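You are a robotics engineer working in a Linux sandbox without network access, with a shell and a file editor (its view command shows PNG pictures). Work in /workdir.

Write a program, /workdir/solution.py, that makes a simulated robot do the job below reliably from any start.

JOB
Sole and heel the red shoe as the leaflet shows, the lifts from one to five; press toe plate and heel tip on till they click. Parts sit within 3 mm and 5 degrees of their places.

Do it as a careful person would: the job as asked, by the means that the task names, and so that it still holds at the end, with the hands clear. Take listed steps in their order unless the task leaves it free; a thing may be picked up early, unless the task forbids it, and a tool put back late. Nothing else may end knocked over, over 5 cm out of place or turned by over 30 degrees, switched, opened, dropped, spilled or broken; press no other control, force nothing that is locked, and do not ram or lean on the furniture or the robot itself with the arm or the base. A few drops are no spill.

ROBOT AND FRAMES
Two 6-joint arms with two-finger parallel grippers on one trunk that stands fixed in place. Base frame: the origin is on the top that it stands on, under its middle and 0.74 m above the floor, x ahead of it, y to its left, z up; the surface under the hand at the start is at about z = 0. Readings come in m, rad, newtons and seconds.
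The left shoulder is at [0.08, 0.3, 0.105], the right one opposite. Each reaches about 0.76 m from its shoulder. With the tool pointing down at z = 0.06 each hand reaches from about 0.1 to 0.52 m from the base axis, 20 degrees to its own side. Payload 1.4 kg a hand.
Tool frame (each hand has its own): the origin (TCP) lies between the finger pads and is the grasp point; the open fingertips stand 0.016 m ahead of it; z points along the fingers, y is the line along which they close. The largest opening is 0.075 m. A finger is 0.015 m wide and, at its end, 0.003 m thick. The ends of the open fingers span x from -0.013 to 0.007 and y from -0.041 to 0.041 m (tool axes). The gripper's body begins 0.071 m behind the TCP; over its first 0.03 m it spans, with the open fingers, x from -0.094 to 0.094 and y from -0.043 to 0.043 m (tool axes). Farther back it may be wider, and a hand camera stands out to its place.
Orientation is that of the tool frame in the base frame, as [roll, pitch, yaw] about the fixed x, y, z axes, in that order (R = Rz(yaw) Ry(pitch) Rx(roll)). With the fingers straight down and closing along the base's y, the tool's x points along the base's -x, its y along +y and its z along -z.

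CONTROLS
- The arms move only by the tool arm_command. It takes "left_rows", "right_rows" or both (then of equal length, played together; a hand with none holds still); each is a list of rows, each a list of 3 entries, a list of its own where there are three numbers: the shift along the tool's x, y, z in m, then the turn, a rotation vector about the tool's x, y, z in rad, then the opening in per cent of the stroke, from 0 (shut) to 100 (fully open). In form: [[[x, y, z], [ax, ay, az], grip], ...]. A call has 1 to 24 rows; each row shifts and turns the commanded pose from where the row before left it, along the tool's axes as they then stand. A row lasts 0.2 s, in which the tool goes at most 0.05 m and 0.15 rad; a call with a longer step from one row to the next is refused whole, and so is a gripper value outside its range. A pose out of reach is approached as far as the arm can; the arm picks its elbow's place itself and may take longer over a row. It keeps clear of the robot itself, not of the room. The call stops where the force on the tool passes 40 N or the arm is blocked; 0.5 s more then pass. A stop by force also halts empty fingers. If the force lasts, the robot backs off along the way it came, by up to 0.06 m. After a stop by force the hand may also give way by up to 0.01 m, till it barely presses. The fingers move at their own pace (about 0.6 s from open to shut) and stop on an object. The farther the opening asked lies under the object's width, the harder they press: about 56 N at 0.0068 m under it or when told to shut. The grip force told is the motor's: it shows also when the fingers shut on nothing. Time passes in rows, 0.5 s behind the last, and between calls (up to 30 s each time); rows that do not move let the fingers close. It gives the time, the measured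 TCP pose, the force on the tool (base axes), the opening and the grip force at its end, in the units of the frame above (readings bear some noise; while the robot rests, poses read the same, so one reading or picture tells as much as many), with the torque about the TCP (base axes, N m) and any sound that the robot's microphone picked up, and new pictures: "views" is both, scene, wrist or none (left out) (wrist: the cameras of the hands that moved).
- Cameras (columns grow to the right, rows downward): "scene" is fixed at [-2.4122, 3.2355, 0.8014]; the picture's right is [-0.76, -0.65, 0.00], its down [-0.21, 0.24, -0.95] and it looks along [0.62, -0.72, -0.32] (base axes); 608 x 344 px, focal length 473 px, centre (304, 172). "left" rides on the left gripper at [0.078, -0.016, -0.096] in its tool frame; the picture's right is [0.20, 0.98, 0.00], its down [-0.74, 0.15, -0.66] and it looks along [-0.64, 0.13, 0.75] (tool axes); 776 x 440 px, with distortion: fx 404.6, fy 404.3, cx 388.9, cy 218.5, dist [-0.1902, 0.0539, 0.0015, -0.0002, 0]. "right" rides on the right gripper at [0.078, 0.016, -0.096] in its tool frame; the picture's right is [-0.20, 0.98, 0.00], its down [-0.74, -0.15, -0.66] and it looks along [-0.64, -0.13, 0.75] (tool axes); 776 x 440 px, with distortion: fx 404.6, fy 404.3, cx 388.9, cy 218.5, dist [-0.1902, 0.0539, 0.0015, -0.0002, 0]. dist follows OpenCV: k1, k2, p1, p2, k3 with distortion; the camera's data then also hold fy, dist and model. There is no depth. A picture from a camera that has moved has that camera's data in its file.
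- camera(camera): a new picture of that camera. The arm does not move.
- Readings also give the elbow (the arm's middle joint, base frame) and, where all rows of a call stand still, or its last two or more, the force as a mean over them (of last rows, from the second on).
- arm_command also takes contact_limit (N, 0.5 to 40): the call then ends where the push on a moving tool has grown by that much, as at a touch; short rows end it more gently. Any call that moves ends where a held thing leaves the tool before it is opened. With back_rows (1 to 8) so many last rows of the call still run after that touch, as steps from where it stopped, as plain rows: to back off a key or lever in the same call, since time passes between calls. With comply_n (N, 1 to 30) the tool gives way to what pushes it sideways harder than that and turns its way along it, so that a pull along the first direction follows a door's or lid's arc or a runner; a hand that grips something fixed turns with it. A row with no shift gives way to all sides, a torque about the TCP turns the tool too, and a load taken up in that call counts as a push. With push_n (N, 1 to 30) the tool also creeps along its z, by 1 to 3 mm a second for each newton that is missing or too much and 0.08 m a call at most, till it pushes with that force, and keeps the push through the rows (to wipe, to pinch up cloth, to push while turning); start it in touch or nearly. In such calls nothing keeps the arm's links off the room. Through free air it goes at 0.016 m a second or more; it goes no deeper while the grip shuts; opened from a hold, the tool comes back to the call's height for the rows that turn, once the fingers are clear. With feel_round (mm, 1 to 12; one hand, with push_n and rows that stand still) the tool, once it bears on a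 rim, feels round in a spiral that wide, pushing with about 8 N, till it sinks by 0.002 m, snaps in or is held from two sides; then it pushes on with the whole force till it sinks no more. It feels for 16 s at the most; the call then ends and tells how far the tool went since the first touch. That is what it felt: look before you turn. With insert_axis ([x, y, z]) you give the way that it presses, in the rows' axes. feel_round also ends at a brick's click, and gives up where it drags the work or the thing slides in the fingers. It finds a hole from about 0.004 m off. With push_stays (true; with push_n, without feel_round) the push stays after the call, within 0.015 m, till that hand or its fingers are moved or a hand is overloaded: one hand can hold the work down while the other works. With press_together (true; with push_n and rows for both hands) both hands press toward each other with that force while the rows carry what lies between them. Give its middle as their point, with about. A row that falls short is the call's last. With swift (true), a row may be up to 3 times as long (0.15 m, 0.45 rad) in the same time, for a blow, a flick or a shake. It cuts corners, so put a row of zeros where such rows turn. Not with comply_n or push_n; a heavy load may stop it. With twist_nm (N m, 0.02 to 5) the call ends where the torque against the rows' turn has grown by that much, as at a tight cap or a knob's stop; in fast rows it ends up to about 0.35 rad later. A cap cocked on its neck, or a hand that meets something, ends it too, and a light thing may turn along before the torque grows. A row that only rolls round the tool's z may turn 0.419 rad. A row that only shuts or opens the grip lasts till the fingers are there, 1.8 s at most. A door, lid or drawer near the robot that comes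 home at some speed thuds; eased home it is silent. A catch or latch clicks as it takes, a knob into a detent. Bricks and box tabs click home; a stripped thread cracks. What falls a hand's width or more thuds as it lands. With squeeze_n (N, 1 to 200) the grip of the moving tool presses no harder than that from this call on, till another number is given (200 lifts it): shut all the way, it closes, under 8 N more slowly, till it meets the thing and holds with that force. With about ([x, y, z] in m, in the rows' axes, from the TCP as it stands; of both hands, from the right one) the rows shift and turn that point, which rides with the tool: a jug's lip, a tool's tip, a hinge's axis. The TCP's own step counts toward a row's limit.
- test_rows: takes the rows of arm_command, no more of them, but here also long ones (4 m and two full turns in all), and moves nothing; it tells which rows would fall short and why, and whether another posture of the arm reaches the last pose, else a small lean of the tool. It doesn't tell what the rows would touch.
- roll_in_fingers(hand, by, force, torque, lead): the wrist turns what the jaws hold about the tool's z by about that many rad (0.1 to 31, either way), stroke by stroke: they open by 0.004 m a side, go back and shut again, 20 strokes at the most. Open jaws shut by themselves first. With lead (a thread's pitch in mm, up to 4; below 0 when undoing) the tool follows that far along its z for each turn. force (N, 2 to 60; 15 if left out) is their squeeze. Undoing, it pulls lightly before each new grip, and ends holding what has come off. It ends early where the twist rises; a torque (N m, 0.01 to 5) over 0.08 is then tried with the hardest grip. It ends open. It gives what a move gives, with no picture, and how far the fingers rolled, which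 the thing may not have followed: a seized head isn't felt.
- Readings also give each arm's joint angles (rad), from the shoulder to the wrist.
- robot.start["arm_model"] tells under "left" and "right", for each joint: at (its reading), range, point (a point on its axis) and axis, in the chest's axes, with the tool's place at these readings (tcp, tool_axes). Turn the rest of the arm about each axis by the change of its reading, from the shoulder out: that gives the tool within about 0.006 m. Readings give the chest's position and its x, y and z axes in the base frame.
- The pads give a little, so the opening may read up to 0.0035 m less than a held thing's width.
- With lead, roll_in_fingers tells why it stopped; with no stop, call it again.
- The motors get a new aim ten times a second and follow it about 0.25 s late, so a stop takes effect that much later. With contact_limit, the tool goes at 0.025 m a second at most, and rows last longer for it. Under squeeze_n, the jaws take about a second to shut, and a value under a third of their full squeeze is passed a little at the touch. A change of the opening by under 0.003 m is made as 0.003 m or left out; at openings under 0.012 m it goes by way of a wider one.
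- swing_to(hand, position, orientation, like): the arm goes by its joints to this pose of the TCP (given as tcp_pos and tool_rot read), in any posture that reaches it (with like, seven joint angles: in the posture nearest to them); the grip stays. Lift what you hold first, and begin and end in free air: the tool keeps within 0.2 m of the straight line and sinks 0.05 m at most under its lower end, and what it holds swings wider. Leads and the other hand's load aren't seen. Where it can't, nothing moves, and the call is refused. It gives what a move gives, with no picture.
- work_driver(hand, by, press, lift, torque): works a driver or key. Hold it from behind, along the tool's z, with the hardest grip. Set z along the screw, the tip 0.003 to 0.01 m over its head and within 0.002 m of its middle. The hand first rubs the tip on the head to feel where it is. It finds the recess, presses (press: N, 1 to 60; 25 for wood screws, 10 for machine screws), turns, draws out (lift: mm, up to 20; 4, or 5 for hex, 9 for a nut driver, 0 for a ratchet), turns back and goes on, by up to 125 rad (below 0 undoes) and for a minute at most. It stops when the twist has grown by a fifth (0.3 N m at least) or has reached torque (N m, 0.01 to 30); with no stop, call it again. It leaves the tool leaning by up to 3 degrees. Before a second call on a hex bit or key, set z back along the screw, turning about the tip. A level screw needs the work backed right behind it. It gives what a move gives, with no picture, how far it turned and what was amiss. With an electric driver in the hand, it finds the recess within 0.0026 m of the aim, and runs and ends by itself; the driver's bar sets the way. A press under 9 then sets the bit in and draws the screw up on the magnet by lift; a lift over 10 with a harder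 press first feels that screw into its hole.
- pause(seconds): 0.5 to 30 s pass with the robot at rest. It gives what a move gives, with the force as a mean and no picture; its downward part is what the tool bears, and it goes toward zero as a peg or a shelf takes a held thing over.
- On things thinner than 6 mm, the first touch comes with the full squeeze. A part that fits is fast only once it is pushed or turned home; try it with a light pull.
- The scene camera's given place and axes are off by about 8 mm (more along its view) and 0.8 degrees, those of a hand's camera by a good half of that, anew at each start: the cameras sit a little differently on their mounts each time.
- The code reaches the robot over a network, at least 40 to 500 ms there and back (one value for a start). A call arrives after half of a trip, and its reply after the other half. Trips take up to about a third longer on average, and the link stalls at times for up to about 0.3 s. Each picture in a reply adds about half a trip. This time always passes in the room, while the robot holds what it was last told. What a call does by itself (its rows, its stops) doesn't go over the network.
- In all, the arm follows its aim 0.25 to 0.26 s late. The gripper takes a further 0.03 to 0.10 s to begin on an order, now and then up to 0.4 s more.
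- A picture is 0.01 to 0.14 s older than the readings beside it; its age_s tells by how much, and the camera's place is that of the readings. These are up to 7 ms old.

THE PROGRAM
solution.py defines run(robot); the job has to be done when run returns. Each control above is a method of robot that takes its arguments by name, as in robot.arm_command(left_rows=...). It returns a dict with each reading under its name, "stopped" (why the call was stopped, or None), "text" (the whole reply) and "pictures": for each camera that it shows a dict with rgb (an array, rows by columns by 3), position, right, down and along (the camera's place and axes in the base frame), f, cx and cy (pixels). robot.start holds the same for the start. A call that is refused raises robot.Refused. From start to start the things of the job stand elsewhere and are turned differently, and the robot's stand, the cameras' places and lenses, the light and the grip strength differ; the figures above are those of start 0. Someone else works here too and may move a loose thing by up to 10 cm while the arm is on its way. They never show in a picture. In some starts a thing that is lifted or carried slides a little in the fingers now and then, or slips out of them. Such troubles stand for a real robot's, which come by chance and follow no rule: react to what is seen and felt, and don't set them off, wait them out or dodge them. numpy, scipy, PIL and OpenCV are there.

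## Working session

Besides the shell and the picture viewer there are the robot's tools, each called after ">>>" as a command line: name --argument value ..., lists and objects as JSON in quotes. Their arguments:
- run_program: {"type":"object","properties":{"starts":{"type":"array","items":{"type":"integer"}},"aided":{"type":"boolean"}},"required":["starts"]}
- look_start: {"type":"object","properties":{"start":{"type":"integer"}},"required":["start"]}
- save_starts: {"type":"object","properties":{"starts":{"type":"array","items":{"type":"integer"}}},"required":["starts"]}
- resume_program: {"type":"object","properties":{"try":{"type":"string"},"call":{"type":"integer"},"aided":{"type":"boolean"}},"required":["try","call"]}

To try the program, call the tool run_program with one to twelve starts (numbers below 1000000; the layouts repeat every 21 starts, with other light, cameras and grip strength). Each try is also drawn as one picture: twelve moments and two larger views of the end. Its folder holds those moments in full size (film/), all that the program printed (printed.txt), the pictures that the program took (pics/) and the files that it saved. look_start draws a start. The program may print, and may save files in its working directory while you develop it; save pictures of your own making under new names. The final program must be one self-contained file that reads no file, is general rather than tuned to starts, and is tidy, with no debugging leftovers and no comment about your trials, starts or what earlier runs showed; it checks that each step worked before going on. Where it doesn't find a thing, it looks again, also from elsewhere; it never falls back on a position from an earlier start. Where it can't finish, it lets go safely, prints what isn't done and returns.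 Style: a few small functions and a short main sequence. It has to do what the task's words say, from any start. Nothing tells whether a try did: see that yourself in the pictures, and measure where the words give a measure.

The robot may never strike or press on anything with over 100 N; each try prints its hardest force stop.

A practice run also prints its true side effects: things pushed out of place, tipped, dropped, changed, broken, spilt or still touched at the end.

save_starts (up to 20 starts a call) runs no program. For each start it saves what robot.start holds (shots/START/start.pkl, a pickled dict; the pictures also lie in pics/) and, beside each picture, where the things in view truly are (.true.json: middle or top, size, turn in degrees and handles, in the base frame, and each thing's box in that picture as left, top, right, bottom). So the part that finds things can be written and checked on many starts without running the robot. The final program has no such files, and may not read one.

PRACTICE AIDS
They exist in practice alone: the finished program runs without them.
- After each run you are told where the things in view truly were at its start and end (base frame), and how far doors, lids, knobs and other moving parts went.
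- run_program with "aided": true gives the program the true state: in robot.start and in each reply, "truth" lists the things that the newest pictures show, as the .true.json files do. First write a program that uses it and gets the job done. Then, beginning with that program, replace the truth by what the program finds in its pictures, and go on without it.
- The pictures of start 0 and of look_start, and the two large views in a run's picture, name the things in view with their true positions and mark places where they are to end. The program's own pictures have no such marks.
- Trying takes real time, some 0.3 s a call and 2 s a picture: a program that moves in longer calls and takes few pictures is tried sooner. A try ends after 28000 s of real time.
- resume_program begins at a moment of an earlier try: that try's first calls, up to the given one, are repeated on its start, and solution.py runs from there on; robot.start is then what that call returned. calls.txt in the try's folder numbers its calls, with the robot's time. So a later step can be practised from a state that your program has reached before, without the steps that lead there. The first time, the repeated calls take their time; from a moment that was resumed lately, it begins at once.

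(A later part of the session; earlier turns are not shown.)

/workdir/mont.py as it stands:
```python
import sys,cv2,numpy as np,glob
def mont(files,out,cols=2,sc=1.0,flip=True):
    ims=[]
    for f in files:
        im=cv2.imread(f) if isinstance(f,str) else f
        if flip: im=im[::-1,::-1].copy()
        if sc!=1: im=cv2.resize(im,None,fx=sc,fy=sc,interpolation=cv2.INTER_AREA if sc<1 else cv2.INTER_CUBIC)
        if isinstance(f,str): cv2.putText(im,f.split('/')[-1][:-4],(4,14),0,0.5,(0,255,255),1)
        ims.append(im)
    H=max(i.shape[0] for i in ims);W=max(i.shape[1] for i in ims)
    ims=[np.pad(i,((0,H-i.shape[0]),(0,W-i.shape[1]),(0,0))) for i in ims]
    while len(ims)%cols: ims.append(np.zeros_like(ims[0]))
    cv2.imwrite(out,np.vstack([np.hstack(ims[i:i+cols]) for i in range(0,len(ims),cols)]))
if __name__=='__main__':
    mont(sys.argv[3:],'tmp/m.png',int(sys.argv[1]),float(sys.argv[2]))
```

```bash
cd /workdir; cat src/d_arm.py src/e_world.py
```

```text
# ---------------------------------------------------------------- arms

def camera_pose(picture):
    axes = np.transpose([picture[key] for key in ("right", "down", "along")])
    return pose(picture["position"], Rotation.from_matrix(axes).as_rotvec())


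class Arm:
    """One arm. Poses of its tool are true ones: the readings put right by the calibration."""

    MASSES = np.array([0, 0, 1.15, 0.73, 0.22, 0.4, 0.7])
    SOFTNESS = np.array([0, 0.04, 0.03, 0.7, 0.8, 0.29]) * DEG
    PLAY = np.array([0.08, 0.03, 0.01, 0.01, 0.045, 0.055]) * DEG

    def __init__(self, robot, hand):
        self.robot, self.hand, start = robot, hand, robot.start
        model = start["arm_model"][hand]
        self.moving = np.ptp(model["range"], axis=1) > 0.1
        self.at, self.limits, points, axes = (np.array(model[key])[self.moving] for key in ("at", "range", "point", "axis"))
        self.points, self.axes = points + start["chest position"], unit(axes)
        turn = Rotation.from_matrix(np.transpose(model["tool_axes"])).as_rotvec()
        self.home = pose(np.add(model["tcp"], start["chest position"]), turn)
        self.base, self.offsets, self.flange, self.local = np.eye(4), np.zeros(6), np.eye(4), np.eye(4)
        self.q, self.slack, self.opening = None, np.zeros(6), 100
        self.held, self.grasp, self.anchor, self.heard, self.bias = None, None, None, "", np.eye(4)
        self.read(start)
        self.aim = self.reading
        self.mount = self.told_mount = inv(self.reading) @ camera_pose(start["pictures"][hand])

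    def chain(self, q):
        """The tool's pose, the joints' twists and the torques of the arm's weight."""
        T, axes, points = np.eye(4), [], []
        for axis, point, angle in zip(self.axes, self.points, q - self.at):
            axes.append(T[:3, :3] @ axis)
            points.append(apply(T, point))
            joint = pose(turn=axis * angle)
            joint[:3, 3] = point - joint[:3, :3] @ point
            T = T @ joint
        T, axes, points = T @ self.home, np.array(axes), np.array(points)
        levers = np.r_[points, [apply(T, np.array([0.01, 0, -0.1]))]] - points[:, None]
        moments = (np.triu(np.tile(self.MASSES, (6, 1)))[:, :, None] * levers).sum(1)
        torques = 9.81 * (axes[:, 1] * moments[:, 0] - axes[:, 0] * moments[:, 1])
        return T, np.c_[np.cross(points, axes), axes].T, torques

    def joints(self, T, q):
        """The joint angles near q that give a pose; None where there are none."""
        for _ in range(50):
            now, twists, _ = self.chain(q)
            miss = log(inv(now) @ T)
            if np.abs(miss).max() < 1e-5:
                return q
            J = adjoint(inv(now)) @ twists
            step = np.linalg.solve(J.T @ J + 1e-6 * np.eye(6), J.T @ miss)
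            q = q + step * min(1, 0.4 / np.abs(step).max())
        return None

    def read(self, reply):
        told = {key[len(self.hand) + 1:]: value for key, value in reply.items() if key.startswith(self.hand)}
        self.force, self.width = np.array(told["ft_force"]), told["grip_width"]
        turn = Rotation.from_euler("xyz", told["tool_rot"]).as_rotvec()
        self.told = pose(told["tcp_pos"], turn)
        self.stand(self.told @ self.bias, np.array(told["joint angles"])[self.moving])

    def stand(self, reading, angles):
        """Take in a reading of the tool's pose, and reckon how the joints bend and where they stand in their play."""
        q = self.joints(reading, angles)
        q = angles if q is None else q
        self.slack = (self.slack - (q - (q if self.q is None else self.q))).clip(-self.PLAY, self.PLAY)
        self.reading, self.q, self.bent = reading, q, q + self.slack + self.SOFTNESS * self.chain(q)[2]

    def tool(self, q=None):
        """The tool's true pose, now or at other joint readings."""
        bent = self.bent if q is None else q + self.SOFTNESS * self.chain(q)[2]
        return self.base @ self.chain(bent + self.offsets)[0] @ self.flange @ self.local

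    def camera(self):
        return self.tool() @ self.mount

    def solve(self, T, q=None):
        """The joint readings at which the tool truly stands at T; None where there are none."""
        q = self.joints(inv(self.base) @ T @ inv(self.flange @ self.local), self.at if q is None else q)
        return None if q is None else q - self.offsets - self.SOFTNESS * self.chain(q - self.offsets)[2]

    def nearest(self, T, spare=0.015):
        """The joint readings for T, cut back to the joints' limits."""
        q = self.solve(T, self.q)
        if q is None:
            raise Failed(f"the {self.hand} hand cannot reach a place")
        return q.clip(self.limits[:, 0] + spare, self.limits[:, 1] - spare)

    def margin(self, T):
        """How far the joints stay from their limits with the tool at T."""
        q = self.solve(T)
        return -1 if q is None else min((q - self.limits[:, 0]).min(), (self.limits[:, 1] - q).min())

    def send(self, rows, **options):
        """Play the rows; tell whether they ran to their end."""
        for first in range(0, len(rows), 24):
            reply = self.robot.arm_command(**{self.hand + "_rows": rows[first:first + 24]}, views="none", **options)
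            self.read(reply)
            self.heard += reply["text"]
            if reply["stopped"] or any("out of reach" in key for key in reply):
                self.aim = self.reading
                return False
        return True

    def follow(self, way, **options):
        """Go along poses as they read."""
        self.aim, steps = way[-1], [log(inv(a) @ b) for a, b in zip(way, way[1:])]
        return self.send([[step[:3].tolist(), step[3:].tolist(), self.opening] for step in steps], **options)

    def swing(self, *stations, pace=0.03):
        """Go by the joints through the stations."""
        way = [self.chain(self.q)[0]]
        for a, b in zip((self.q, *stations), stations):
            fine = [self.chain(q)[0] for q in np.linspace(a, b, 9)]
            steps = np.array([log(inv(A) @ B) for A, B in zip(fine, fine[1:])])
            count = int(8 * max(norm(steps[:, :3], axis=1).max() / pace, norm(steps[:, 3:], axis=1).max() / 0.13)) + 1
            way += [self.chain(q)[0] for q in np.linspace(a, b, count + 1)[1:]]
        return self.follow(way)

    def line(self, start, end, pace, **options):
        step = log(inv(start) @ end)
        count = int(max(norm(step[:3]) / pace, norm(step[3:]) / 0.08)) + 1
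        return self.follow([start @ exp(step * t) for t in np.linspace(0, 1, count + 1)], **options)

    def go(self, T, gain=0.7, pace=0.01, **options):
        """Go straight to a pose, making up the given share of what the last move fell short by."""
        q = self.nearest(T)
        q = q - (self.slack + self.q - q).clip(-self.PLAY, self.PLAY)
        return self.line(self.aim @ exp(gain * log(inv(self.aim) @ self.reading)), self.chain(q)[0], pace, **options)

    def shift(self, by, pace=0.01, **options):
        """Shift the commanded pose, which may lie beyond a touch."""
        turn = self.aim[:3, :3] @ self.tool()[:3, :3].T
        return self.line(self.aim, pose(turn @ by) @ self.aim, pace, **options)

    def open(self, width, **options):
        """Set the opening of the fingers."""
        self.opening = float(np.clip(100 * width / 0.075, 0, 100))
        self.send([[[0, 0, 0], [0, 0, 0], self.opening]] * 2, **options)

    def picture(self):
        picture = self.robot.camera(camera=self.hand)["pictures"][self.hand]
        self.stand(camera_pose(picture) @ inv(self.told_mount), self.q)
        self.bias = inv(self.told) @ self.reading
        return View(picture)
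# ---------------------------------------------------------------- the world

class Mark:
    """A thing at rest, with what is known of its pose before any picture."""

    def __init__(self, shape, T, sigma):
        self.shape, self.pose, self.prior, self.sigma, self.columns = shape, T, T, sigma, None


class World:
    """Where the things lie and how the arms err, as all pictures so far are best explained."""

    ARM_SIGMA = np.r_[spread((15, 8, 8), 1), np.array([1, 1, 1, 4, 4, 4]) * DEG, spread(1, 0.25)]
    LOCAL_SIGMA, FIT_SIGMA = spread(0.3, 0.1), spread(0.15, 0.3)

    def __init__(self, robot):
        self.left, self.right = self.arms = Arm(robot, "left"), Arm(robot, "right")
        self.left.columns, self.right.columns = np.arange(36).reshape(2, 18)
        self.marks, self.shots, self.places, self.shoe, self.loose = [], [], {}, None, list(PARTS)
        self.covariance = np.diag(np.tile(self.ARM_SIGMA, 2) ** 2)

    def add(self, shape, T, sigma):
        mark = Mark(shape, T, sigma)
        mark.columns = len(self.covariance) + np.arange(6)
        self.marks.append(mark)
        self.covariance = block_diag(self.covariance, np.diag(sigma ** 2))
        return mark

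    def effects(self, arm, bent):
        """The tool's pose at these joint angles, and how each error of the arm moves it."""
        chain, twists, _ = arm.chain(bent + arm.offsets)
        back = adjoint(inv(chain @ arm.flange))
        return arm.base @ chain @ arm.flange, np.c_[back, back @ twists, np.eye(6)]

    def adjust(self):
        """One Gauss-Newton step on the arms' errors and the marks' poses. Each picture has a small error of its own."""
        hold = 1 / np.concatenate([self.ARM_SIGMA] * 2 + [mark.sigma for mark in self.marks]) ** 2
        state = np.concatenate([np.r_[log(arm.base), arm.offsets, log(arm.flange)] for arm in self.arms]
                               + [log(inv(mark.prior) @ mark.pose) for mark in self.marks])
        H, g, systems = np.diag(hold), -hold * state, []
        for shot in self.shots:
            tool, effects = self.effects(shot.arm, shot.bent)
            columns = np.concatenate([shot.arm.columns] + [mark.columns for mark in shot.fits])
            misses = [log(inv(tool @ shot.arm.mount @ fit.pose) @ mark.pose) for mark, fit in shot.fits.items()]
            B = np.vstack([-adjoint(inv(mark.pose) @ tool) for mark in shot.fits])
            W, J = shot.info * shot.trust[:, None], np.c_[B @ effects, np.eye(len(B))]
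            gain = np.linalg.solve(np.diag(shot.calm / self.LOCAL_SIGMA ** 2) + B.T @ W @ B, B.T @ W)
            pull = J.T @ (W - W @ B @ gain)
            H[np.ix_(columns, columns)] += pull @ J
            g[columns] -= pull @ np.concatenate(misses)
            systems.append((shot, columns, np.concatenate(misses), J, B, gain))
        self.covariance = inv(H)
        step = self.covariance @ g
        for arm in self.arms:
            base, offsets, flange = step[arm.columns].reshape(3, 6)
            arm.base, arm.offsets, arm.flange = arm.base @ exp(base), arm.offsets + offsets, arm.flange @ exp(flange)
        for mark in self.marks:
            mark.pose = mark.pose @ exp(step[mark.columns])
        for shot, columns, miss, J, B, gain in systems:
            miss = miss + J @ step[columns]
            local = -gain @ miss
            miss = miss + B @ local
            shot.trust = np.repeat(1 / (1 + (miss * (shot.info @ miss)).reshape(-1, 6).sum(1) / 12), 6)
            shot.calm, shot.arm.local = min(1, 10 / (4 + norm(local / self.LOCAL_SIGMA) ** 2)), exp(local)
        return np.abs(step).max()

    def note(self, arm, fits):
        """Take in the fits of one picture."""
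        floor = np.diag(self.FIT_SIGMA ** 2)
        info = block_diag(*[fit.info @ inv(np.eye(6) + floor @ fit.info) for fit in fits.values()])
        self.shots.append(SimpleNamespace(arm=arm, bent=arm.bent, fits=fits, info=info, trust=np.ones(len(info)), calm=1))
        for turn in range(8):
            if self.adjust() < 0.002 and turn:
                break

    def doubt(self, arm, mark):
        """The covariance of the mark's pose as the arm's camera will see it."""
        tool, effects = self.effects(arm, arm.bent)
        B, columns = -adjoint(inv(mark.pose) @ tool), np.r_[arm.columns, mark.columns]
        J = np.c_[B @ effects, np.eye(6)]
        return J @ self.covariance[np.ix_(columns, columns)] @ J.T + B * (2 * self.LOCAL_SIGMA) ** 2 @ B.T

    def sight(self, view, arm, mark):
        """The fit of a mark where it is expected; None where it does not show there."""
        T = inv(arm.camera()) @ mark.pose
        blockers = [] if mark is self.shoe else [(self.shoe.shape, inv(arm.camera()) @ self.shoe.pose)]
        if norm(T[:3, 3]) > 0.45 or len(view.edges(mark.shape, T, blockers)[0]) < 25:
            return None
        fit = view.track(mark.shape, T, 2 * self.doubt(arm, mark), blockers)
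        return fit if fit.support > 0.5 and fit.share > 0.2 else None

    def snap(self, arm):
        """A picture in which the fingers are known to hide things."""
        view = arm.picture()
        view.blockers = [(finger_shape(arm.width), inv(arm.mount))]
        return view

    def look(self, arm):
        """Take a picture and learn from all known things in it. Gives the view and their fits."""
        view = self.snap(arm)
        if arm.held:
            self.fit_held(view, arm)
        fits = {mark: fit for mark in [self.shoe, *self.places.values()] if (fit := self.sight(view, arm, mark))}
        if fits:
            self.note(arm, fits)
        else:
            arm.local = np.eye(4)
        return view, fits

    def fit_held(self, view, arm):
        """Find how the held part sits in the fingers: as it was taken, unless it has plainly slid."""
        shape = arm.held.shape
        fit, moved = view.check(shape, inv(arm.mount) @ arm.anchor, spread(0.35, (0.4, 0.4, 1)), spread(2, 4))
        if fit.support < 0.4 or abs(arm.width - arm.held.width) > 8 * MM:
            arm.held = None
            raise Lost("a part slipped from the fingers")
        arm.grasp = arm.mount @ fit.pose
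        arm.anchor = arm.grasp if moved else arm.anchor
        view.blockers.append((shape, fit.pose))

    def fit_fingers(self, arm):
        """Find how the camera sits on the hand, from its open fingers; tell whether they showed well."""
        moves = np.random.default_rng(0).normal(size=(6000, 6)) * spread((6, 4, 6), 0)
        fit = arm.picture().search(finger_shape(arm.width), inv(arm.mount), moves, sigma=spread(6, 0.3))[0]
        if fit.support > 0.7:
            arm.mount = inv(fit.pose)
        return fit.support > 0.7

    def spot_shoe(self, arm):
        """Seek the shoe at the largest red patch in a picture; tell whether it is there."""
        view, eye = self.snap(arm), arm.camera()
        red, green, blue = cv2.GaussianBlur(view.rgb, (0, 0), 2).transpose(2, 0, 1) + 10
        _, labels, sizes, _ = cv2.connectedComponentsWithStats(((red > 2.3 * np.maximum(green, blue))
                                                                & view.free(())).astype(np.uint8))
        if sizes[1:, 4].max(initial=0) < 2500:
            return False
        patch = meet(eye, np.argwhere(labels == 1 + sizes[1:, 4].argmax())[::10, ::-1], SHOE_HEIGHT - 0.005)
        middle, shape, fits = patch.mean(0), shoe_shape(), []
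        way = np.linalg.svd(patch - middle, full_matrices=False)[2][0]
        moves = np.random.default_rng(0).normal(size=(30000, 6)) * spread((18, 18, 10), (3, 3, 7))
        moves = moves @ adjoint(pose((0.09, 0, 0.02))).T
        for yaw in np.arctan2(way[1], way[0]) + np.array([0, np.pi]):
            T = level((*middle[:2], SHOE_HEIGHT), yaw) @ pose((-0.08, 0, 0))
            fits += view.search(shape, inv(eye) @ T, moves)
        fit = max(fits, key=lambda fit: fit.support * min(fit.share, 0.6))
        if fit.support < 0.55 or fit.share < 0.5:
            return False
        T = eye @ fit.pose
        self.shoe = self.add(shape, level((*T[:2, 3], SHOE_HEIGHT), heading(T)), spread((50, 50, 2), (0.1, 0.1, 20)))
        self.note(arm, {self.shoe: fit})
        return True

    def spot(self, view, arm, part):
        """Seek a part anywhere in the picture, lying level on its block, a board or the table."""
        eye, rng = arm.camera(), np.random.default_rng(len(self.shots))
        blockers = [(mark.shape, inv(eye) @ mark.pose) for mark in [self.shoe, *self.places.values()]]
        small = cv2.resize(view.rgb, None, fx=1 / 3, fy=1 / 3, interpolation=cv2.INTER_AREA)
        likely = cv2.dilate(cv2.erode((suits(part, small) > 0.7).astype(np.uint8), np.ones((2, 2))), np.ones((5, 5)))
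        uv = 6 * np.argwhere(likely[::2, ::2] & view.free(blockers)[::6, ::6])[:, ::-1]
        spots = meet(eye, uv, BLOCK_HEIGHT)
        uv = uv[(norm(spots - eye[:3, 3], axis=1) < 0.36) & (norm(spots - arm.points[0], axis=1) < 0.57)]
        if not len(uv):
            return
        yaws = np.arange(0, 2 * np.pi, max(5 * MM / norm(part.shape.points, axis=1).max(), 3 * DEG))
        moves = np.zeros((len(uv) * len(yaws), 6))
        heights = part.foot + rng.choice([0, BOARD_HEIGHT, BLOCK_HEIGHT, BLOCK_HEIGHT], (len(moves), 1))
        moves[:, :3] = meet(eye, np.repeat(uv, len(yaws), 0), heights + part.thick) - (0, 0, part.thick)
        moves[:, 5] = np.tile(yaws, len(uv))
        for fit in view.search(part.shape, inv(eye), moves, blockers, keep=4):
            colour, T = view.colour(part, fit.pose, blockers), eye @ fit.pose
            rivals = [suits(other, colour) for other in HEEL_PARTS if part in HEEL_PARTS]
            if fit.support > 0.6 and fit.share > 0.7 and suits(part, colour) >= max([0.6, *rivals]):
                self.place(part, level(T[:3, 3], heading(T)))
                self.note(arm, {self.places[part]: fit})
                return

    def place(self, part, T):
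        self.places[part] = self.add(part.shape, T, spread(10, (0.4, 0.4, 5)))

    def nearer(self, part):
        return self.left if self.places[part].pose[1, 3] > 0.06 else self.right

    def seat(self, part):
        return self.shoe.pose @ part.seat

    def join(self, part):
        """From now on the part belongs to the shoe."""
        self.shoe.shape.add(part.shape, part.seat)
        self.loose.remove(part)
```

```bash
cd /workdir; cat src/f_route.py src/g_job.py src/z_dev.py
```

```text
# ---------------------------------------------------------------- ways through free air

HEEL_PIN_ROOM = Shape().solid(list(product((-3, 27), (-3, 3), (0, 39))))


def clearance(world, arm, T, width=None):
    """About how far the hand at T, with what it holds, stays from the shoe."""
    if not world.shoe:
        return 1
    points = hand_points(round(arm.width if width is None else width, 3))
    if arm.held:
        points = np.r_[points, apply(arm.grasp, arm.held.shape.points[::3])]
    points = apply(inv(world.shoe.pose) @ T, points)
    return min(world.shoe.shape.distance(points), HEEL_PIN_ROOM.distance(points))


def tucked(q):
    """The posture drawn in and raised, in which the arm swings over everything."""
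    return np.r_[q[0], -0.32, 1.714, 1.429, np.pi / 2, q[5]]


def room(world, arm, stations):
    """The least clearance on the way through the stations."""
    return min(clearance(world, arm, arm.tool(q)) for a, b in zip(stations, stations[1:]) for q in np.linspace(a, b, 9)[1:])


def way_out(world, arm, q):
    """Stations from q to the tucked posture that keep clear of the shoe."""
    T, ways = arm.tool(q), [[q, tucked(q)]]
    wanted = min(0.02, clearance(world, arm, T))
    for shift in [(0, 0, 0.03), (-0.04, 0, 0.02), (0, 0.04, 0.03), (0, 0.07, 0.06), (-0.07, 0, 0.02), (0, -0.05, 0.04)]:
        if room(world, arm, ways[-1]) >= wanted:
            return ways[-1]
        if arm.margin(pose(shift) @ T) > -0.3:
            aside = arm.nearest(pose(shift) @ T, 0.04)
            ways.append([q, aside, tucked(aside)])
    return max(ways, key=lambda way: room(world, arm, way))


def travel(world, arm, T=None):
    """Go to a pose through free air, or with none to the resting posture."""
    q = tucked(arm.at) if T is None else arm.nearest(T, 0.04)
    for _ in range(3):
        near = norm(log(inv(arm.tool()) @ arm.tool(q)) / spread(120, 50)) < 1
        if near and room(world, arm, [arm.q, q]) > 0.015:
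            stations = [q]
        else:
            stations = way_out(world, arm, arm.q)[1:] + way_out(world, arm, q)[::-1]
        if arm.swing(*stations):
            return
    raise Failed(f"the {arm.hand} arm is blocked")


def gaze(world, arm, target, yaw, distance):
    """Bring a place into the camera's view, clear of the fingers; tell whether that can be done."""
    sight = apply(arm.mount, distance * unit(np.array([0, -0.17, 1])))
    for lean in np.arange(0, 36, 4) * DEG:
        T = pose(target) @ pointing(yaw, lean) @ pose(-sight)
        if arm.margin(T) > 0.08 and clearance(world, arm, T) > 0.025 and T[2, 3] > 0.085:
            travel(world, arm, T)
            return True
    return False
# ---------------------------------------------------------------- getting ready

def find_shoe(world):
    arm = world.left
    for pan in (0.4, 0.7, 0.1, 1.0, 0.55, -0.2):
        arm.swing(tucked(np.r_[pan, arm.at[1:5], pan]))
        if world.spot_shoe(arm):
            return
    raise Failed("the red shoe is not to be seen")


def calibrate(world):
    """Fit the cameras to the fingers, find the shoe and look at it from all sides that the work needs."""
    for arm in world.arms:
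        for _ in range(3):
            travel(world, arm)
            if world.fit_fingers(arm):
                break
            arm.shift((0, 0, -0.03))
        else:
            raise Failed(f"the {arm.hand} camera does not show the fingers")
    find_shoe(world)
    left, right = world.arms
    for along, yaw, distance in [(0.05, 90, 0.21), (0.13, 60, 0.2), (0.06, 20, 0.22), (0.07, 130, 0.2)]:
        if gaze(world, left, apply(world.shoe.pose, np.array([along, 0, 0.01])), heading(world.shoe.pose) + yaw * DEG, distance):
            world.look(left)
    for part, lean in (TOE_PLATE, 28), (LIFTS[0], 15), (SOLE, 18):
        travel(world, left, up(0.05) @ world.shoe.pose @ part.seat @ part.grip(lean * DEG))
        world.look(left)
    travel(world, left)
    for along, yaw, distance in [(0.14, 140, 0.23), (0.12, 110, 0.22), (0.15, 170, 0.21)]:
        if gaze(world, right, apply(world.shoe.pose, np.array([along, 0, 0.02])), heading(world.shoe.pose) + yaw * DEG, distance):
            world.look(right)
    travel(world, right)


# ---------------------------------------------------------------- finding and taking parts

def use(world, arm):
    """Rest the other arm, out of this one's way."""
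    other = world.arms[arm is world.left]
    if np.abs(other.q - tucked(other.at)).max() > 0.1:
        travel(world, other)


SURVEY = [(0.26, 0), (0.31, 20), (0.19, 25), (0.37, 28), (0.27, 55), (0.41, 8), (0.18, -10), (0.38, 55), (0.3, -28),
          (0.17, 65), (0.3, 85), (0.2, -50)]


def confirm(world, arm, part):
    """Look at a spotted part from another side, where a mere drawing of it does not pass."""
    mark = world.places[part]
    outward = mark.pose[:3, 3] - arm.points[0]
    use(world, arm)
    for turn in 20, -20, 0:
        if gaze(world, arm, mark.pose[:3, 3], np.arctan2(outward[1], outward[0]) + turn * DEG, 0.22):
            fit = world.look(arm)[1].get(mark)
            if fit and fit.support > 0.6 and fit.share > 0.5:
                return True
    del world.places[part]
    return False


def seek(world, part):
    """Look around for a part, noting other parts on the way."""
    for arm in 2 * (world.arms[::-1] if part in HEEL_PARTS else world.arms):
        use(world, arm)
        for reach, pan in np.array(SURVEY) * (1, DEG):
            if not gaze(world, arm, arm.points[0] * (1, 1, 0) + reach * np.array([np.cos(pan), np.sin(pan), 0]), pan, 0.27):
                continue
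            view, _ = world.look(arm)
            for other in world.loose:
                if other not in world.places and (other is part or (other in HEEL_PARTS) == (arm is world.right)):
                    world.spot(view, arm, other)
            if part in world.places and confirm(world, arm, part):
                return
    raise Failed(f"the {part.name} is not to be seen")


def opening(part):
    return min(part.width + 12 * MM, 0.075)


def ease(world, arm, part, T, heights):
    """How freely the hand stands at these heights over T; at 1 there is ample room."""
    poses = [up(height) @ T for height in heights]
    return min(1, *[arm.margin(U) / 0.14 for U in poses], *[clearance(world, arm, U, opening(part)) / 0.012 for U in poses])


def choose_grip(world, part):
    """The arm and grip to take a part with, and whether it can then be set without a new grip."""
    rest, seat = world.places[part].pose, world.shoe.pose @ part.seat
    arm = world.nearer(part)
    if arm is world.left:
        grips = [part.grip(lean * DEG) for lean in (15, 18, 21, 24, 28, 32, 12)]
        eases = [min(ease(world, arm, part, rest @ grip, (0, 0.015)), arm.margin(up(part.entry + 3 * MM) @ seat @ grip) / 0.14)
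                 for grip in grips]
        if max(eases) > 0.5:
            return arm, grips[np.argmax(eases)], True
    for cant in 0, 8, -8, 15, -15:
        grips = [part.grip(lean * DEG, cant * DEG) for lean in (15, 20, 25, 10, 30, 5, 0, -6)]
        eases = [ease(world, arm, part, rest @ grip, (0, 0.02, 0.045)) for grip in grips]
        if max(eases) > 0.5:
            return arm, grips[np.argmax(eases)], False
    raise Failed(f"the {part.name} lies out of reach")


def pick(world, arm, part, grip):
    """Take a part from where it lies, looking on the way down."""
    mark = world.places[part]
    use(world, arm)
    wide = clearance(world, arm, up(0.015) @ mark.pose @ grip, 0.075) > 0.012
    arm.open(0.075 if wide else opening(part))
    travel(world, arm, up(0.045) @ mark.pose @ grip)
    for height in 0.015, 0.006, 0:
        if mark not in world.look(arm)[1]:
            raise Lost(f"the {part.name} is not where it was")
        if height == 0.006:
            arm.open(opening(part))
        arm.go(up(height) @ mark.pose @ grip, gain=1 if height > 0.01 else 0.7)
    for _ in range(3):
        world.look(arm)
        if np.abs(log(inv(arm.tool()) @ mark.pose @ grip) / spread((1.2, 1.2, 0.6), 1.5)).max() < 1:
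            break
        arm.go(mark.pose @ grip)
    arm.open(0, squeeze_n=10 if part is HEEL_TIP else 200)
    arm.held, arm.grasp = part, inv(arm.tool()) @ world.places.pop(part).pose
    arm.grasp[1, 3] = 0
    arm.anchor = arm.grasp
    arm.go(up(0.02) @ arm.tool(), gain=0)
    world.look(arm)


def let_go(world, arm):
    """Open the fingers a little, draw them up and open them fully."""
    arm.open(min(arm.width + 8 * MM, 0.075))
    arm.held = None
    arm.go(up(0.02) @ arm.tool(), gain=0)


def set_down(world, arm):
    """Lay the held part on the table between the arms, where the left hand takes it best."""
    part = arm.held
    spot = level((world.shoe.pose @ pose((0.095, -0.13, 0)))[:3, 3] * (1, 1, 0) + (0, 0, part.foot), heading(world.shoe.pose) + 15 * DEG)
    travel(world, arm, up(0.04) @ spot @ inv(arm.grasp))
    world.look(arm)
    arm.go(up(0.008) @ spot @ inv(arm.grasp), gain=1)
    arm.shift((0, 0, -0.016), pace=0.002, contact_limit=5)
    T = arm.tool() @ arm.grasp
    let_go(world, arm)
    world.place(part, level(T[:3, 3], heading(T)))
    world.look(arm)


# ---------------------------------------------------------------- setting parts

def miss(world, part, T):
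    """How far the farthest point of a part at T lies beside its seat, and the least and most that it lies over it."""
    off = apply(inv(world.seat(part)) @ T, part.face) - part.face
    return norm(off[:, :2], axis=1).max(), off[:, 2].min(), off[:, 2].max()


def insert(world, part):
    """Bring the held part over its seat and lower it on to it."""
    arm = world.left

    def over(height):
        return up(height) @ world.seat(part) @ inv(arm.grasp)

    def state():
        world.look(arm)
        return miss(world, part, arm.tool() @ arm.grasp)

    travel(world, arm, over(part.entry + 0.018))
    world.look(arm)
    arm.go(over(part.entry + 0.008), gain=1)
    for attempt in range(4):
        world.look(arm)
        for _ in range(6):
            arm.go(over(part.entry + 0.002))
            if state()[0] < 0.8 * MM:
                break
        depth = max(part.entry - 0.005, 0)
        arm.go(over(depth), gain=0.3, pace=0.002)
        if state()[1] < depth + 2.5 * MM or not depth:
            break
        arm.go(over(part.entry + 0.005), gain=0)
    else:
        raise Failed(f"the {part.name} does not go on its pins")
    if depth:
        arm.go(over(0.008), gain=0, pace=0.004, contact_limit=8)
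        state()
        arm.go(over(0), gain=0.3, pace=0.002, contact_limit=5)
        state()
    if part.clicks:
        arm.heard = ""
        for _ in range(5):
            arm.shift((0, 0, -0.002))
            state()
            if "click" in arm.heard or arm.force[2] > 28:
                break
        arm.go(arm.tool(), gain=1)
    let_go(world, arm)


def inspect(world, part):
    """The fit of a part on the shoe, and whether it is off its seat."""
    arm = world.left
    arm.open(0.075)
    view = world.snap(arm)
    whole = Shape().add(world.shoe.shape, np.eye(4)).add(part.shape, part.seat)
    fit = view.track(whole, inv(arm.camera()) @ world.shoe.pose, 2 * world.doubt(arm, world.shoe))
    if fit.support > 0.55:
        world.note(arm, {world.shoe: fit})
    fit, off = view.check(part.shape, inv(arm.camera()) @ world.seat(part), spread((0.5, 0.5, 0.3), (0.3, 0.3, 1)), spread(2, 4))
    return arm.camera() @ fit.pose, fit, off


def fit_part(world, part):
    for _ in range(6):
        try:
            if not (part in world.places and confirm(world, world.nearer(part), part)):
                seek(world, part)
            arm, grip, direct = choose_grip(world, part)
            pick(world, arm, part, grip)
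            if not direct:
                set_down(world, arm)
                continue
            insert(world, part)
        except Lost as trouble:
            print(trouble)
            world.places.pop(part, None)
            continue
        inspect(world, part)
        world.join(part)
        return
    raise Failed(f"the {part.name} could not be set")


def run(robot):
    world = World(robot)
    try:
        calibrate(world)
        for part in PARTS:
            fit_part(world, part)
    except (Failed, robot.Refused) as trouble:
        print(f"Stopped: {trouble}. Not done: {', '.join(part.name for part in world.loose)}.")
    for arm in world.arms:
        travel(world, arm)
# ================================================================ development only
import pickle as _pickle, time as _time, traceback as _tb
np.set_printoptions(precision=2, suppress=True, linewidth=220)
_SH = level([.3414, .2072, .1187], -90 * DEG)
_D = SimpleNamespace(n=0, log=[], truth={}, t0=_time.process_time(), save=True, rt=0)
def _md(v): return np.r_[v[:3] / MM, v[3:] / DEG].round(1)
def _tpart(x):
    n = x['name']
    if n == 'heel lift': return LIFTS[int(np.argmin(np.abs(np.array([.05, .048, .046, .043, .041]) - x['size'][1])))]
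    return {'cork filler': CORK, 'leather sole': SOLE, 'rubber heel tip': HEEL_TIP, 'shank': SHANK, 'toe plate': TOE_PLATE}.get(n)
def _say(*a): print(f"[{_D.n} {_D.rt:.0f}s]", *a)
class _Robot:
    def __init__(s, r): s.r = r; s.start = r.start; s.Refused = r.Refused; _D.log.append(('start', {}, r.start))
    def __getattr__(s, name):
        def call(**kw):
            rep = getattr(s.r, name)(**kw); _D.n += 1; _D.rt = rep.get('time', _D.rt)
            keep = {k: v for k, v in rep.items() if k != 'pictures'}
            keep['pictures'] = {c: {k: v for k, v in p.items() if k != 'rgb'} for c, p in rep.get('pictures', {}).items()}
            _D.log.append((name, kw, keep))
            if rep.get('truth'): _D.truth = {_tpart(x): x for x in rep['truth'] if _tpart(x)}
            odd = [l for l in rep['text'].split('\n') if not l.startswith(('stopped in', 'time', 'left_', 'right_', 'chest', 'left joints', 'right joints', 'truth'))]
            if name != 'camera' and (odd or rep['stopped']): _say('   !!', str(rep['stopped'])[:75], odd)
            return rep
        return call
def _overlay(view, items, name):
    if not _D.save: return
    im = view.rgb.astype(np.uint8)[:, :, ::-1].copy()
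    for shape, T, B in items:
        keep = view.blockers; view.blockers = [b for b in keep if b[0] is not shape]
        p, n = view.edges(shape, T, B); view.blockers = keep
        if not len(p): continue
        uv = project(apply(T, p)); d, f = view.measure(uv, n, 2)
        for u, dd, ff in zip(uv, d, f):
            cv2.circle(im, tuple(np.rint(u * 16).astype(int)), 10, (0, 255, 0) if ff * np.exp(-(dd / 1.2) ** 2) > .3 else (255, 0, 255), -1, cv2.LINE_AA, 4)
    cv2.imwrite(f'o{_D.n:03d}.jpg', im, [cv2.IMWRITE_JPEG_QUALITY, 88])
def _name(world, m): return 'shoe' if m is world.shoe else next((p.name.replace(' ', '')[:5] for p, k in world.places.items() if k is m), '?')
_look, _held, _note = World.look, World.fit_held, World.note
def _look2(world, arm):
    view, fits = _look(world, arm); eye = inv(arm.camera())
    items = [(m.shape, f.pose, []) for m, f in fits.items()] + ([(arm.held.shape, inv(arm.mount) @ arm.grasp, [])] if arm.held else [])
    _overlay(view, items, '')
    s = ' '.join(f"{_name(world, m)}:{f.support:.2f}/{f.share:.1f}" for m, f in fits.items())
    extra = ''
    if arm.held:
        p = arm.held; e = log(inv(world.shoe.pose @ p.seat) @ arm.tool() @ arm.grasp)
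        if norm(e[:3]) < .07:
            extra = f" seat {_md(e)}"
            if p in _D.truth: extra += f" T{_terr(p)}"
    _say('  look', arm.hand[0], s, 'loc', _md(log(arm.local))[:3], 'F', arm.force, extra)
    return view, fits
def _terr(p):
    x = _D.truth[p]; P = apply(_SH @ p.seat, p.shape.points); m = (P.min(0) + P.max(0)) / 2; d = _SH[:3, :3].T @ (np.array(x['centre']) - m)
    return f"{(d / MM).round(1)} yaw {x['yaw'] + 90:.0f} tilt {x.get('tilt')}"
def _held2(world, view, arm):
    g = arm.grasp; p = arm.held
    try: _held(world, view, arm)
    except Lost:
        _overlay(view, [(p.shape, inv(arm.mount) @ g, [])], ''); _say('  held LOST width', arm.width); raise
    view.blockers.pop(); f = view.refine(p.shape, inv(arm.mount) @ arm.grasp, spread(.01, .01), reaches=(2,)); view.blockers.append((p.shape, f.pose))
    d = _md(log(inv(g) @ arm.grasp))
    if np.abs(d).max() > .25 or f.support < .6: _say(f'  held {f.support:.2f}/{f.share:.1f} moved', d, 'w', arm.width)
World.look, World.fit_held = _look2, _held2
class _P(_pickle.Pickler):
    def persistent_id(s, o):
        if isinstance(o, _Robot): return ('robot', 0)
        if isinstance(o, Part): return ('part', PARTS.index(o))
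        if isinstance(o, type) and globals().get(o.__name__) is o: return ('cls', o.__name__)
def _snap(world, f):
    with open(f, 'wb') as h: _P(h, 4).dump(world)
def _load(robot, data):
    import io
    class U(_pickle.Unpickler):
        def persistent_load(s, k): return robot if k[0] == 'robot' else PARTS[k[1]] if k[0] == 'part' else globals()[k[1]]
    return U(io.BytesIO(data)).load()
def _trace(name, show=None):
    f = globals()[name]
    def g(world, *a, **k):
        if name in ('insert', 'pick', 'fit_part') and _D.save: _snap(world, f'state_{_D.n}_{name}.pkl')
        _say(name, *[getattr(x, 'name', getattr(x, 'hand', '')) for x in a])
        r = f(world, *a, **k)
        if show: show(world, a, r)
        return r
    globals()[name] = g
def _ins(world, a, r):
    p = a[0]; T, fit, off = r
    _say('  inspected', p.name, off, f'{fit.support:.2f}/{fit.share:.1f}', _md(log(inv(world.shoe.pose @ p.seat) @ T)), _terr(p) if p in _D.truth else '')
for _n in 'calibrate fit_part seek pick set_down insert let_go press nudge'.split():
    if _n in globals(): _trace(_n)
_trace('inspect', _ins)
_trace('choose_grip', lambda w, a, r: _say('  grip', r[0].hand, 'tilt', round(180 - tilt(r[1]) / DEG), r[2], 'at', _md(log(w.places[a[0]].pose))))
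_run = run
def run(robot):
    try: _run(_Robot(robot))
    except Exception: _tb.print_exc(); print(_tb.format_exc())
    finally:
        print('cpu', round(_time.process_time() - _D.t0))
        if _D.save: _pickle.dump(_D.log, open('log.pkl', 'wb'))
```

```bash
cd /workdir; cat ex4.py; cat t6.py; cat t_plan.py; cat new.py; ls runs; ls runs/012_start2 | grep -v jpg; tail -60 runs/012_start2/printed.txt
```

```text
def _go(world):
    arm = world.left; part = TOE_PLATE; rest = world.places[part].pose
    import time
    def test(*Ts):
        way = [arm.aim] + [arm.chain(arm.solve(T))[0] for T in Ts]
        steps = [log(inv(a) @ b) for a, b in zip(way, way[1:])]
        return arm.robot.r.test_rows(left_rows=[[s[:3].tolist(), s[3:].tolist(), 50] for s in steps])
    for lean in (5, 10, 15, 18, 21, 24, 28):
        G = rest @ part.grip(lean * DEG)
        rep = test(up(.045) @ G, up(.015) @ G, G)
        print(lean, round(arm.margin(G), 2), arm.solve(G), {k: v for k, v in rep.items() if k != 'pictures'})
    import pickle
    out = []
    rng = np.random.default_rng(0)
    for k in range(260):
        pan, lean, yaw, z, cant = rng.uniform(-40, 70) * DEG, rng.uniform(0, 32) * DEG, rng.uniform(-30, 30) * DEG, rng.uniform(.015, .06), 0
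        if k % 3 == 0: yaw += rng.uniform(-90, 90) * DEG
        Ts = [pose(arm.points[0] * (1, 1, 0) + (r * np.cos(pan), r * np.sin(pan), z)) @ pointing(yaw, lean) for r in np.arange(.27, .09, -.008)]
        Ts = [up(.05) @ Ts[0]] + Ts
        ok = [arm.margin(T) > 0.01 for T in Ts]; n = ok.index(False) if False in ok else len(ok)
        if n < 3: continue
        try: rep = test(*Ts[:n])
        except Exception as e: print(e); continue
        out.append(([arm.solve(T) for T in Ts[:n]], rep['text']))
    pickle.dump(out, open('self.pkl', 'wb'))
from new import *
st=pickle.load(open('shots/2/start.pkl','rb'));w=World(Fake(st));a=w.left
B,Fr=pickle.load(open('tmp/self.pkl','rb'))
P=hand_points(.038)
def feat(q):
    T,tw,_=a.chain(q);X=apply(T,P);J=pose(turn=(0,0,q[0]-a.at[0]));X=(X-a.points[0]*(1,1,0))@J[:3,:3]
    d1=norm(X-np.c_[np.zeros((len(X),2)),X[:,2].clip(0,.105)]-(0.01,0,0),axis=1)
    u=np.array([np.sin(q[1]),0,np.cos(q[1])]);Y=X-(0.02,0,.105);d2=norm(Y-(Y@u).clip(0,.26)[:,None]*u,axis=1)
    return d1.min(),d2.min(),*P[d1.argmin()]
F=np.array([feat(q1) for q0,q1 in B]);F0=np.array([feat(q0) for q0,q1 in B])
print(np.percentile(F[:,0],[0,5,25,50,75,95,100]),np.percentile(F[:,1],[0,5,25,50,75,95,100]))
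print(np.percentile(F0[:,0],[0,5,25,50,75,95,100]))
print(F[np.argsort(-F[:,0])[:25]].round(3))
Q=np.array([q1 for q0,q1 in B]);print(np.percentile(Q[:,2],[0,5,25,50,75,95,100]),np.percentile(Q[:,1],[0,5,25,50,75,95,100]))
from t_reach import *
from types import SimpleNamespace as NS
w.shoe=NS(shape=shoe,pose=SH)
for i,La in enumerate(LAY):
    o=[];t0=time.time()
    for p in PARTS:
        w.places={p:NS(pose=La[p])}
        try: a,G,d=choose_grip(w,p)
        except Failed as e: o.append(str(e));continue
        T=up(.045)@La[p]@G;a.q=a.at;a.width=.075 if clearance(w,a,up(.015)@La[p]@G,.075)>.012 else opening(p)
        way=way_out(w,a,a.nearest(T,.04))
        o.append(f"{a.hand[0]}{180-tilt(G)/DEG:.0f}{'' if d else '*'}/{ease(w,a,p,La[p]@G,(0,.015)):.1f}/{len(way)}:{min(99,room(w,a,way)/MM):.0f}")
    print(i,*o,round(time.time()-t0,1))
import glob,pickle,time,json,sys
for f in sorted(glob.glob('/workdir/src/[a-y]_*.py')): exec(compile(open(f).read(),f,'exec'))
from mont import mont
np.set_printoptions(precision=3,suppress=True,linewidth=200)
def draw(view,items,sc=1,box=None):
    im=view.rgb.astype(np.uint8)[:,:,::-1].copy()
    if box is None: box=(0,0,*CANVAS)
    x0,y0,x1,y1=box;im=cv2.resize(im[y0:y1,x0:x1],None,fx=sc,fy=sc,interpolation=cv2.INTER_CUBIC)
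    for it in items:
        p,n=view.edges(*it)
        if not len(p): continue
        uv=project(apply(it[1],p));d,f=view.measure(uv,n,2)
        for u,dd,ff in zip(uv,d,f):
            cv2.circle(im,tuple(np.rint(((u-[x0,y0]+.5)*sc-.5)*16).astype(int)),int(10*max(1,sc/2)),(0,255,0) if ff*np.exp(-(dd/1.2)**2)>.3 else (255,0,255),-1,cv2.LINE_AA,4)
    return im
class Fake:
    def __init__(s,start): s.start=start;s.next=start
    def camera(s,camera): return s.next
def tpart(x):
    n=x['name']
    if n=='heel lift': return LIFTS[int(np.argmin(np.abs(np.array([.05,.048,.046,.043,.041])-x['size'][1])))]
    return {'cork filler':CORK,'leather sole':SOLE,'rubber heel tip':HEEL_TIP,'shank':SHANK,'toe plate':TOE_PLATE}.get(n)
def tpose(x):
    p=tpart(x);m=(p.shape.points.min(0)+p.shape.points.max(0))/2
    return level([*x['centre'][:2],x['foot_top_z'][0]+p.foot],x['yaw']*DEG)@pose([-m[0],-m[1],0])
def md(v): return np.r_[v[:3]/MM,v[3:]/DEG].round(2)
class Run:
    def __init__(s,name):
        s.dir=glob.glob(f'/workdir/runs/{name}*')[0];s.log=pickle.load(open(s.dir+'/log.pkl','rb'))
        fs=sorted(glob.glob(s.dir+'/pics/*.png'),key=lambda f:int(f.split('/')[-1].split('_')[0]))
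        cams=[i for i,l in enumerate(s.log) if l[0]=='camera'];s.files=dict(zip(cams,fs[len(fs)-len(cams):]))
    def pic(s,n):
        p=dict(next(iter(s.log[n][2]['pictures'].values())));p['rgb']=cv2.imread(s.files[n])[:,:,::-1].copy();return p
    def crop(s,n,box,sc=4):
        im=cv2.imread(s.files[n])[::-1,::-1];x0,y0,x1,y1=box
        im=cv2.resize(im[y0:y1,x0:x1],None,fx=sc,fy=sc,interpolation=cv2.INTER_CUBIC);cv2.putText(im,str(n),(4,20),0,.7,(0,255,255),2);return im
002_start1
003_start0
004_start0
005_start12
005_start3
005_start8
006_start12
007_start3
007_start8
008_start0
009_start0
010_start0
010_start3
011_start0
012_start2
013_start2
calls.txt
film
film.png
log.pkl
pics
printed.txt
solution.py
state_105_insert.pkl
state_121_fit_part.pkl
state_123_pick.pkl
state_145_pick.pkl
state_167_pick.pkl
state_189_pick.pkl
state_211_pick.pkl
state_233_pick.pkl
state_24_fit_part.pkl
state_28_pick.pkl
state_41_insert.pkl
state_57_fit_part.pkl
state_59_pick.pkl
state_72_insert.pkl
state_86_fit_part.pkl
state_92_pick.pkl
[182 239s]    !! None ["left hand out of reach, approached as far as the arm can: row 1 (row 1: the arm would meet the robot's body; short by 0.007 m and 0.0 rad)"]
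[185 241s]   held LOST width 0.0
a part slipped from the fingers
[185 241s] seek toe plate
[187 243s]   look l shoe:0.67/0.6 loc [-0.1  0.2  0.1] F [-3.   1.4 -2.2] 
[189 246s]   look l shoe:0.58/0.3 toepl:0.79/1.0 loc [ 0.2 -0.2  0.1] F [ 1.5 -0.4  1.1] 
[189 246s] choose_grip toe plate
[189 246s]   grip left tilt 21 True at [ 255.6  313.1   20.     0.     0.  -102.2]
[189 246s] pick left toe plate 
[192 250s]   look l shoe:0.69/0.2 toepl:0.83/1.2 loc [-0.1 -0.2 -0. ] F [-1.6 -1.   0.1] 
[194 252s]   look l toepl:0.81/1.2 loc [0.1 0.2 0.1] F [ 2.3 -1.3  1.4] 
[197 255s]   look l shoe:0.54/0.4 toepl:0.83/1.2 loc [0.  0.4 0.1] F [-0.6  1.5  1.4] 
[198 256s]    !! None ["left hand out of reach, approached as far as the arm can: row 1 (row 1: the arm would meet the robot's body; short by 0.007 m and 0.0 rad)"]
[199 256s]   look l shoe:0.54/0.4 toepl:0.83/1.2 loc [0.  0.4 0.1] F [-0.6 -0.1  1.4] 
[200 258s]    !! None ["left hand out of reach, approached as far as the arm can: row 1 (row 1: the arm would meet the robot's body; short by 0.007 m and 0.0 rad)"]
[201 258s]   look l shoe:0.55/0.4 toepl:0.82/1.2 loc [0.  0.4 0.2] F [-0.1  0.4  1.3] 
[202 259s]    !! None ["left hand out of reach, approached as far as the arm can: row 1 (row 1: the arm would meet the robot's body; short by 0.007 m and 0.0 rad)"]
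[203 259s]   look l shoe:0.54/0.4 toepl:0.81/1.2 loc [-0.2  0.4 -0.1] F [-1.   0.1  1.4] 
[204 261s]    !! None ["left hand out of reach, approached as far as the arm can: row 1 (row 1: the arm would meet the robot's body; short by 0.007 m and 0.017 rad)"]
[207 263s]   held LOST width 0.0
a part slipped from the fingers
[207 263s] seek toe plate
[209 265s]   look l shoe:0.68/0.6 loc [-0.1  0.2  0.1] F [-1.7  0.8 -2.2] 
[211 268s]   look l shoe:0.58/0.3 toepl:0.78/1.0 loc [ 0.3 -0.4  0. ] F [ 0.5 -0.1  1.5] 
[211 268s] choose_grip toe plate
[211 268s]   grip left tilt 21 True at [ 255.5  313.1   20.4   -0.     0.1 -102.1]
[211 268s] pick left toe plate 
[214 272s]   look l shoe:0.68/0.3 toepl:0.83/1.2 loc [-0.  -0.2  0.1] F [ 1.1 -2.   1.7] 
[216 274s]   look l toepl:0.80/1.2 loc [ 0.   0.4 -0. ] F [-0.8  1.6  2.1] 
[218 277s]    !! None ["left hand out of reach, approached as far as the arm can: row 1 (row 1: the arm would meet the robot's body; short by 0.003 m and 0.0 rad)"]
[219 277s]   look l toepl:0.82/1.2 loc [0.1 0.3 0. ] F [0.6 1.1 1.7] 
[220 278s]    !! None ["left hand out of reach, approached as far as the arm can: row 1 (row 1: the arm would meet the robot's body; short by 0.01 m and 0.017 rad)"]
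[221 278s]   look l toepl:0.82/1.2 loc [0.1 0.3 0. ] F [0.7 0.6 1.3] 
[222 280s]    !! None ["left hand out of reach, approached as far as the arm can: row 1 (row 1: the arm would meet the robot's body; short by 0.009 m and 0.017 rad)"]
[223 280s]   look l toepl:0.82/1.2 loc [0.1 0.2 0. ] F [0.6 0.2 1.9] 
[224 281s]    !! None ["left hand out of reach, approached as far as the arm can: row 1 (row 1: the arm would meet the robot's body; short by 0.009 m and 0.017 rad)"]
[225 281s]   look l toepl:0.82/1.2 loc [0.1 0.2 0. ] F [0.5 0.9 2. ] 
[226 282s]    !! None ["left hand out of reach, approached as far as the arm can: row 1 (row 1: the arm would meet the robot's body; short by 0.01 m and 0.017 rad)"]
[229 285s]   held LOST width 0.0
a part slipped from the fingers
[229 285s] seek toe plate
[231 287s]   look l shoe:0.67/0.6 loc [-0.   0.   0.2] F [-4.   0.6 -2.4] 
[233 290s]   look l shoe:0.58/0.3 toepl:0.79/1.0 loc [ 0.2 -0.2  0.2] F [ 2.9 -1.2  0.8] 
[233 290s] choose_grip toe plate
[233 290s]   grip left tilt 21 True at [ 255.7  313.2   20.2   -0.     0.1 -102.1]
[233 290s] pick left toe plate 
[236 294s]   look l shoe:0.68/0.2 toepl:0.84/1.2 loc [-0.  -0.2  0.1] F [ 1.6 -1.1  2.4] 
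[238 296s]   look l toepl:0.82/1.2 loc [-0.1  0.1 -0. ] F [0.6 0.1 1. ] 
[241 299s]   look l shoe:0.53/0.4 toepl:0.81/1.2 loc [-0.   0.5  0.1] F [-0.3  0.9  0.9] 
[242 301s]    !! None ["left hand out of reach, approached as far as the arm can: row 1 (row 1: the arm would meet the robot's body; short by 0.006 m and 0.0 rad)"]
[243 301s]   look l shoe:0.53/0.4 toepl:0.83/1.2 loc [-0.1  0.4  0. ] F [0.  0.6 1.4] 
[244 302s]    !! None ["left hand out of reach, approached as far as the arm can: row 1 (row 1: the arm would meet the robot's body; short by 0.006 m and 0.0 rad)"]
[245 302s]   look l shoe:0.52/0.4 toepl:0.81/1.2 loc [-0.1  0.4  0. ] F [-0.9  0.9  1.2] 
[246 304s]    !! None ["left hand out of reach, approached as far as the arm can: row 1 (row 1: the arm would meet the robot's body; short by 0.006 m and 0.0 rad)"]
[247 304s]   look l shoe:0.53/0.4 toepl:0.81/1.2 loc [-0.1  0.3  0. ] F [-1.1  0.   1.1] 
[248 305s]    !! None ["left hand out of reach, approached as far as the arm can: row 1 (row 1: the arm would meet the robot's body; short by 0.005 m and 0.0 rad)"]
[251 308s]   held LOST width 0.0
a part slipped from the fingers
Stopped: the toe plate could not be set. Not done: toe plate, lift 1, lift 2, lift 3, lift 4, lift 5, heel tip.
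cpu 33
```

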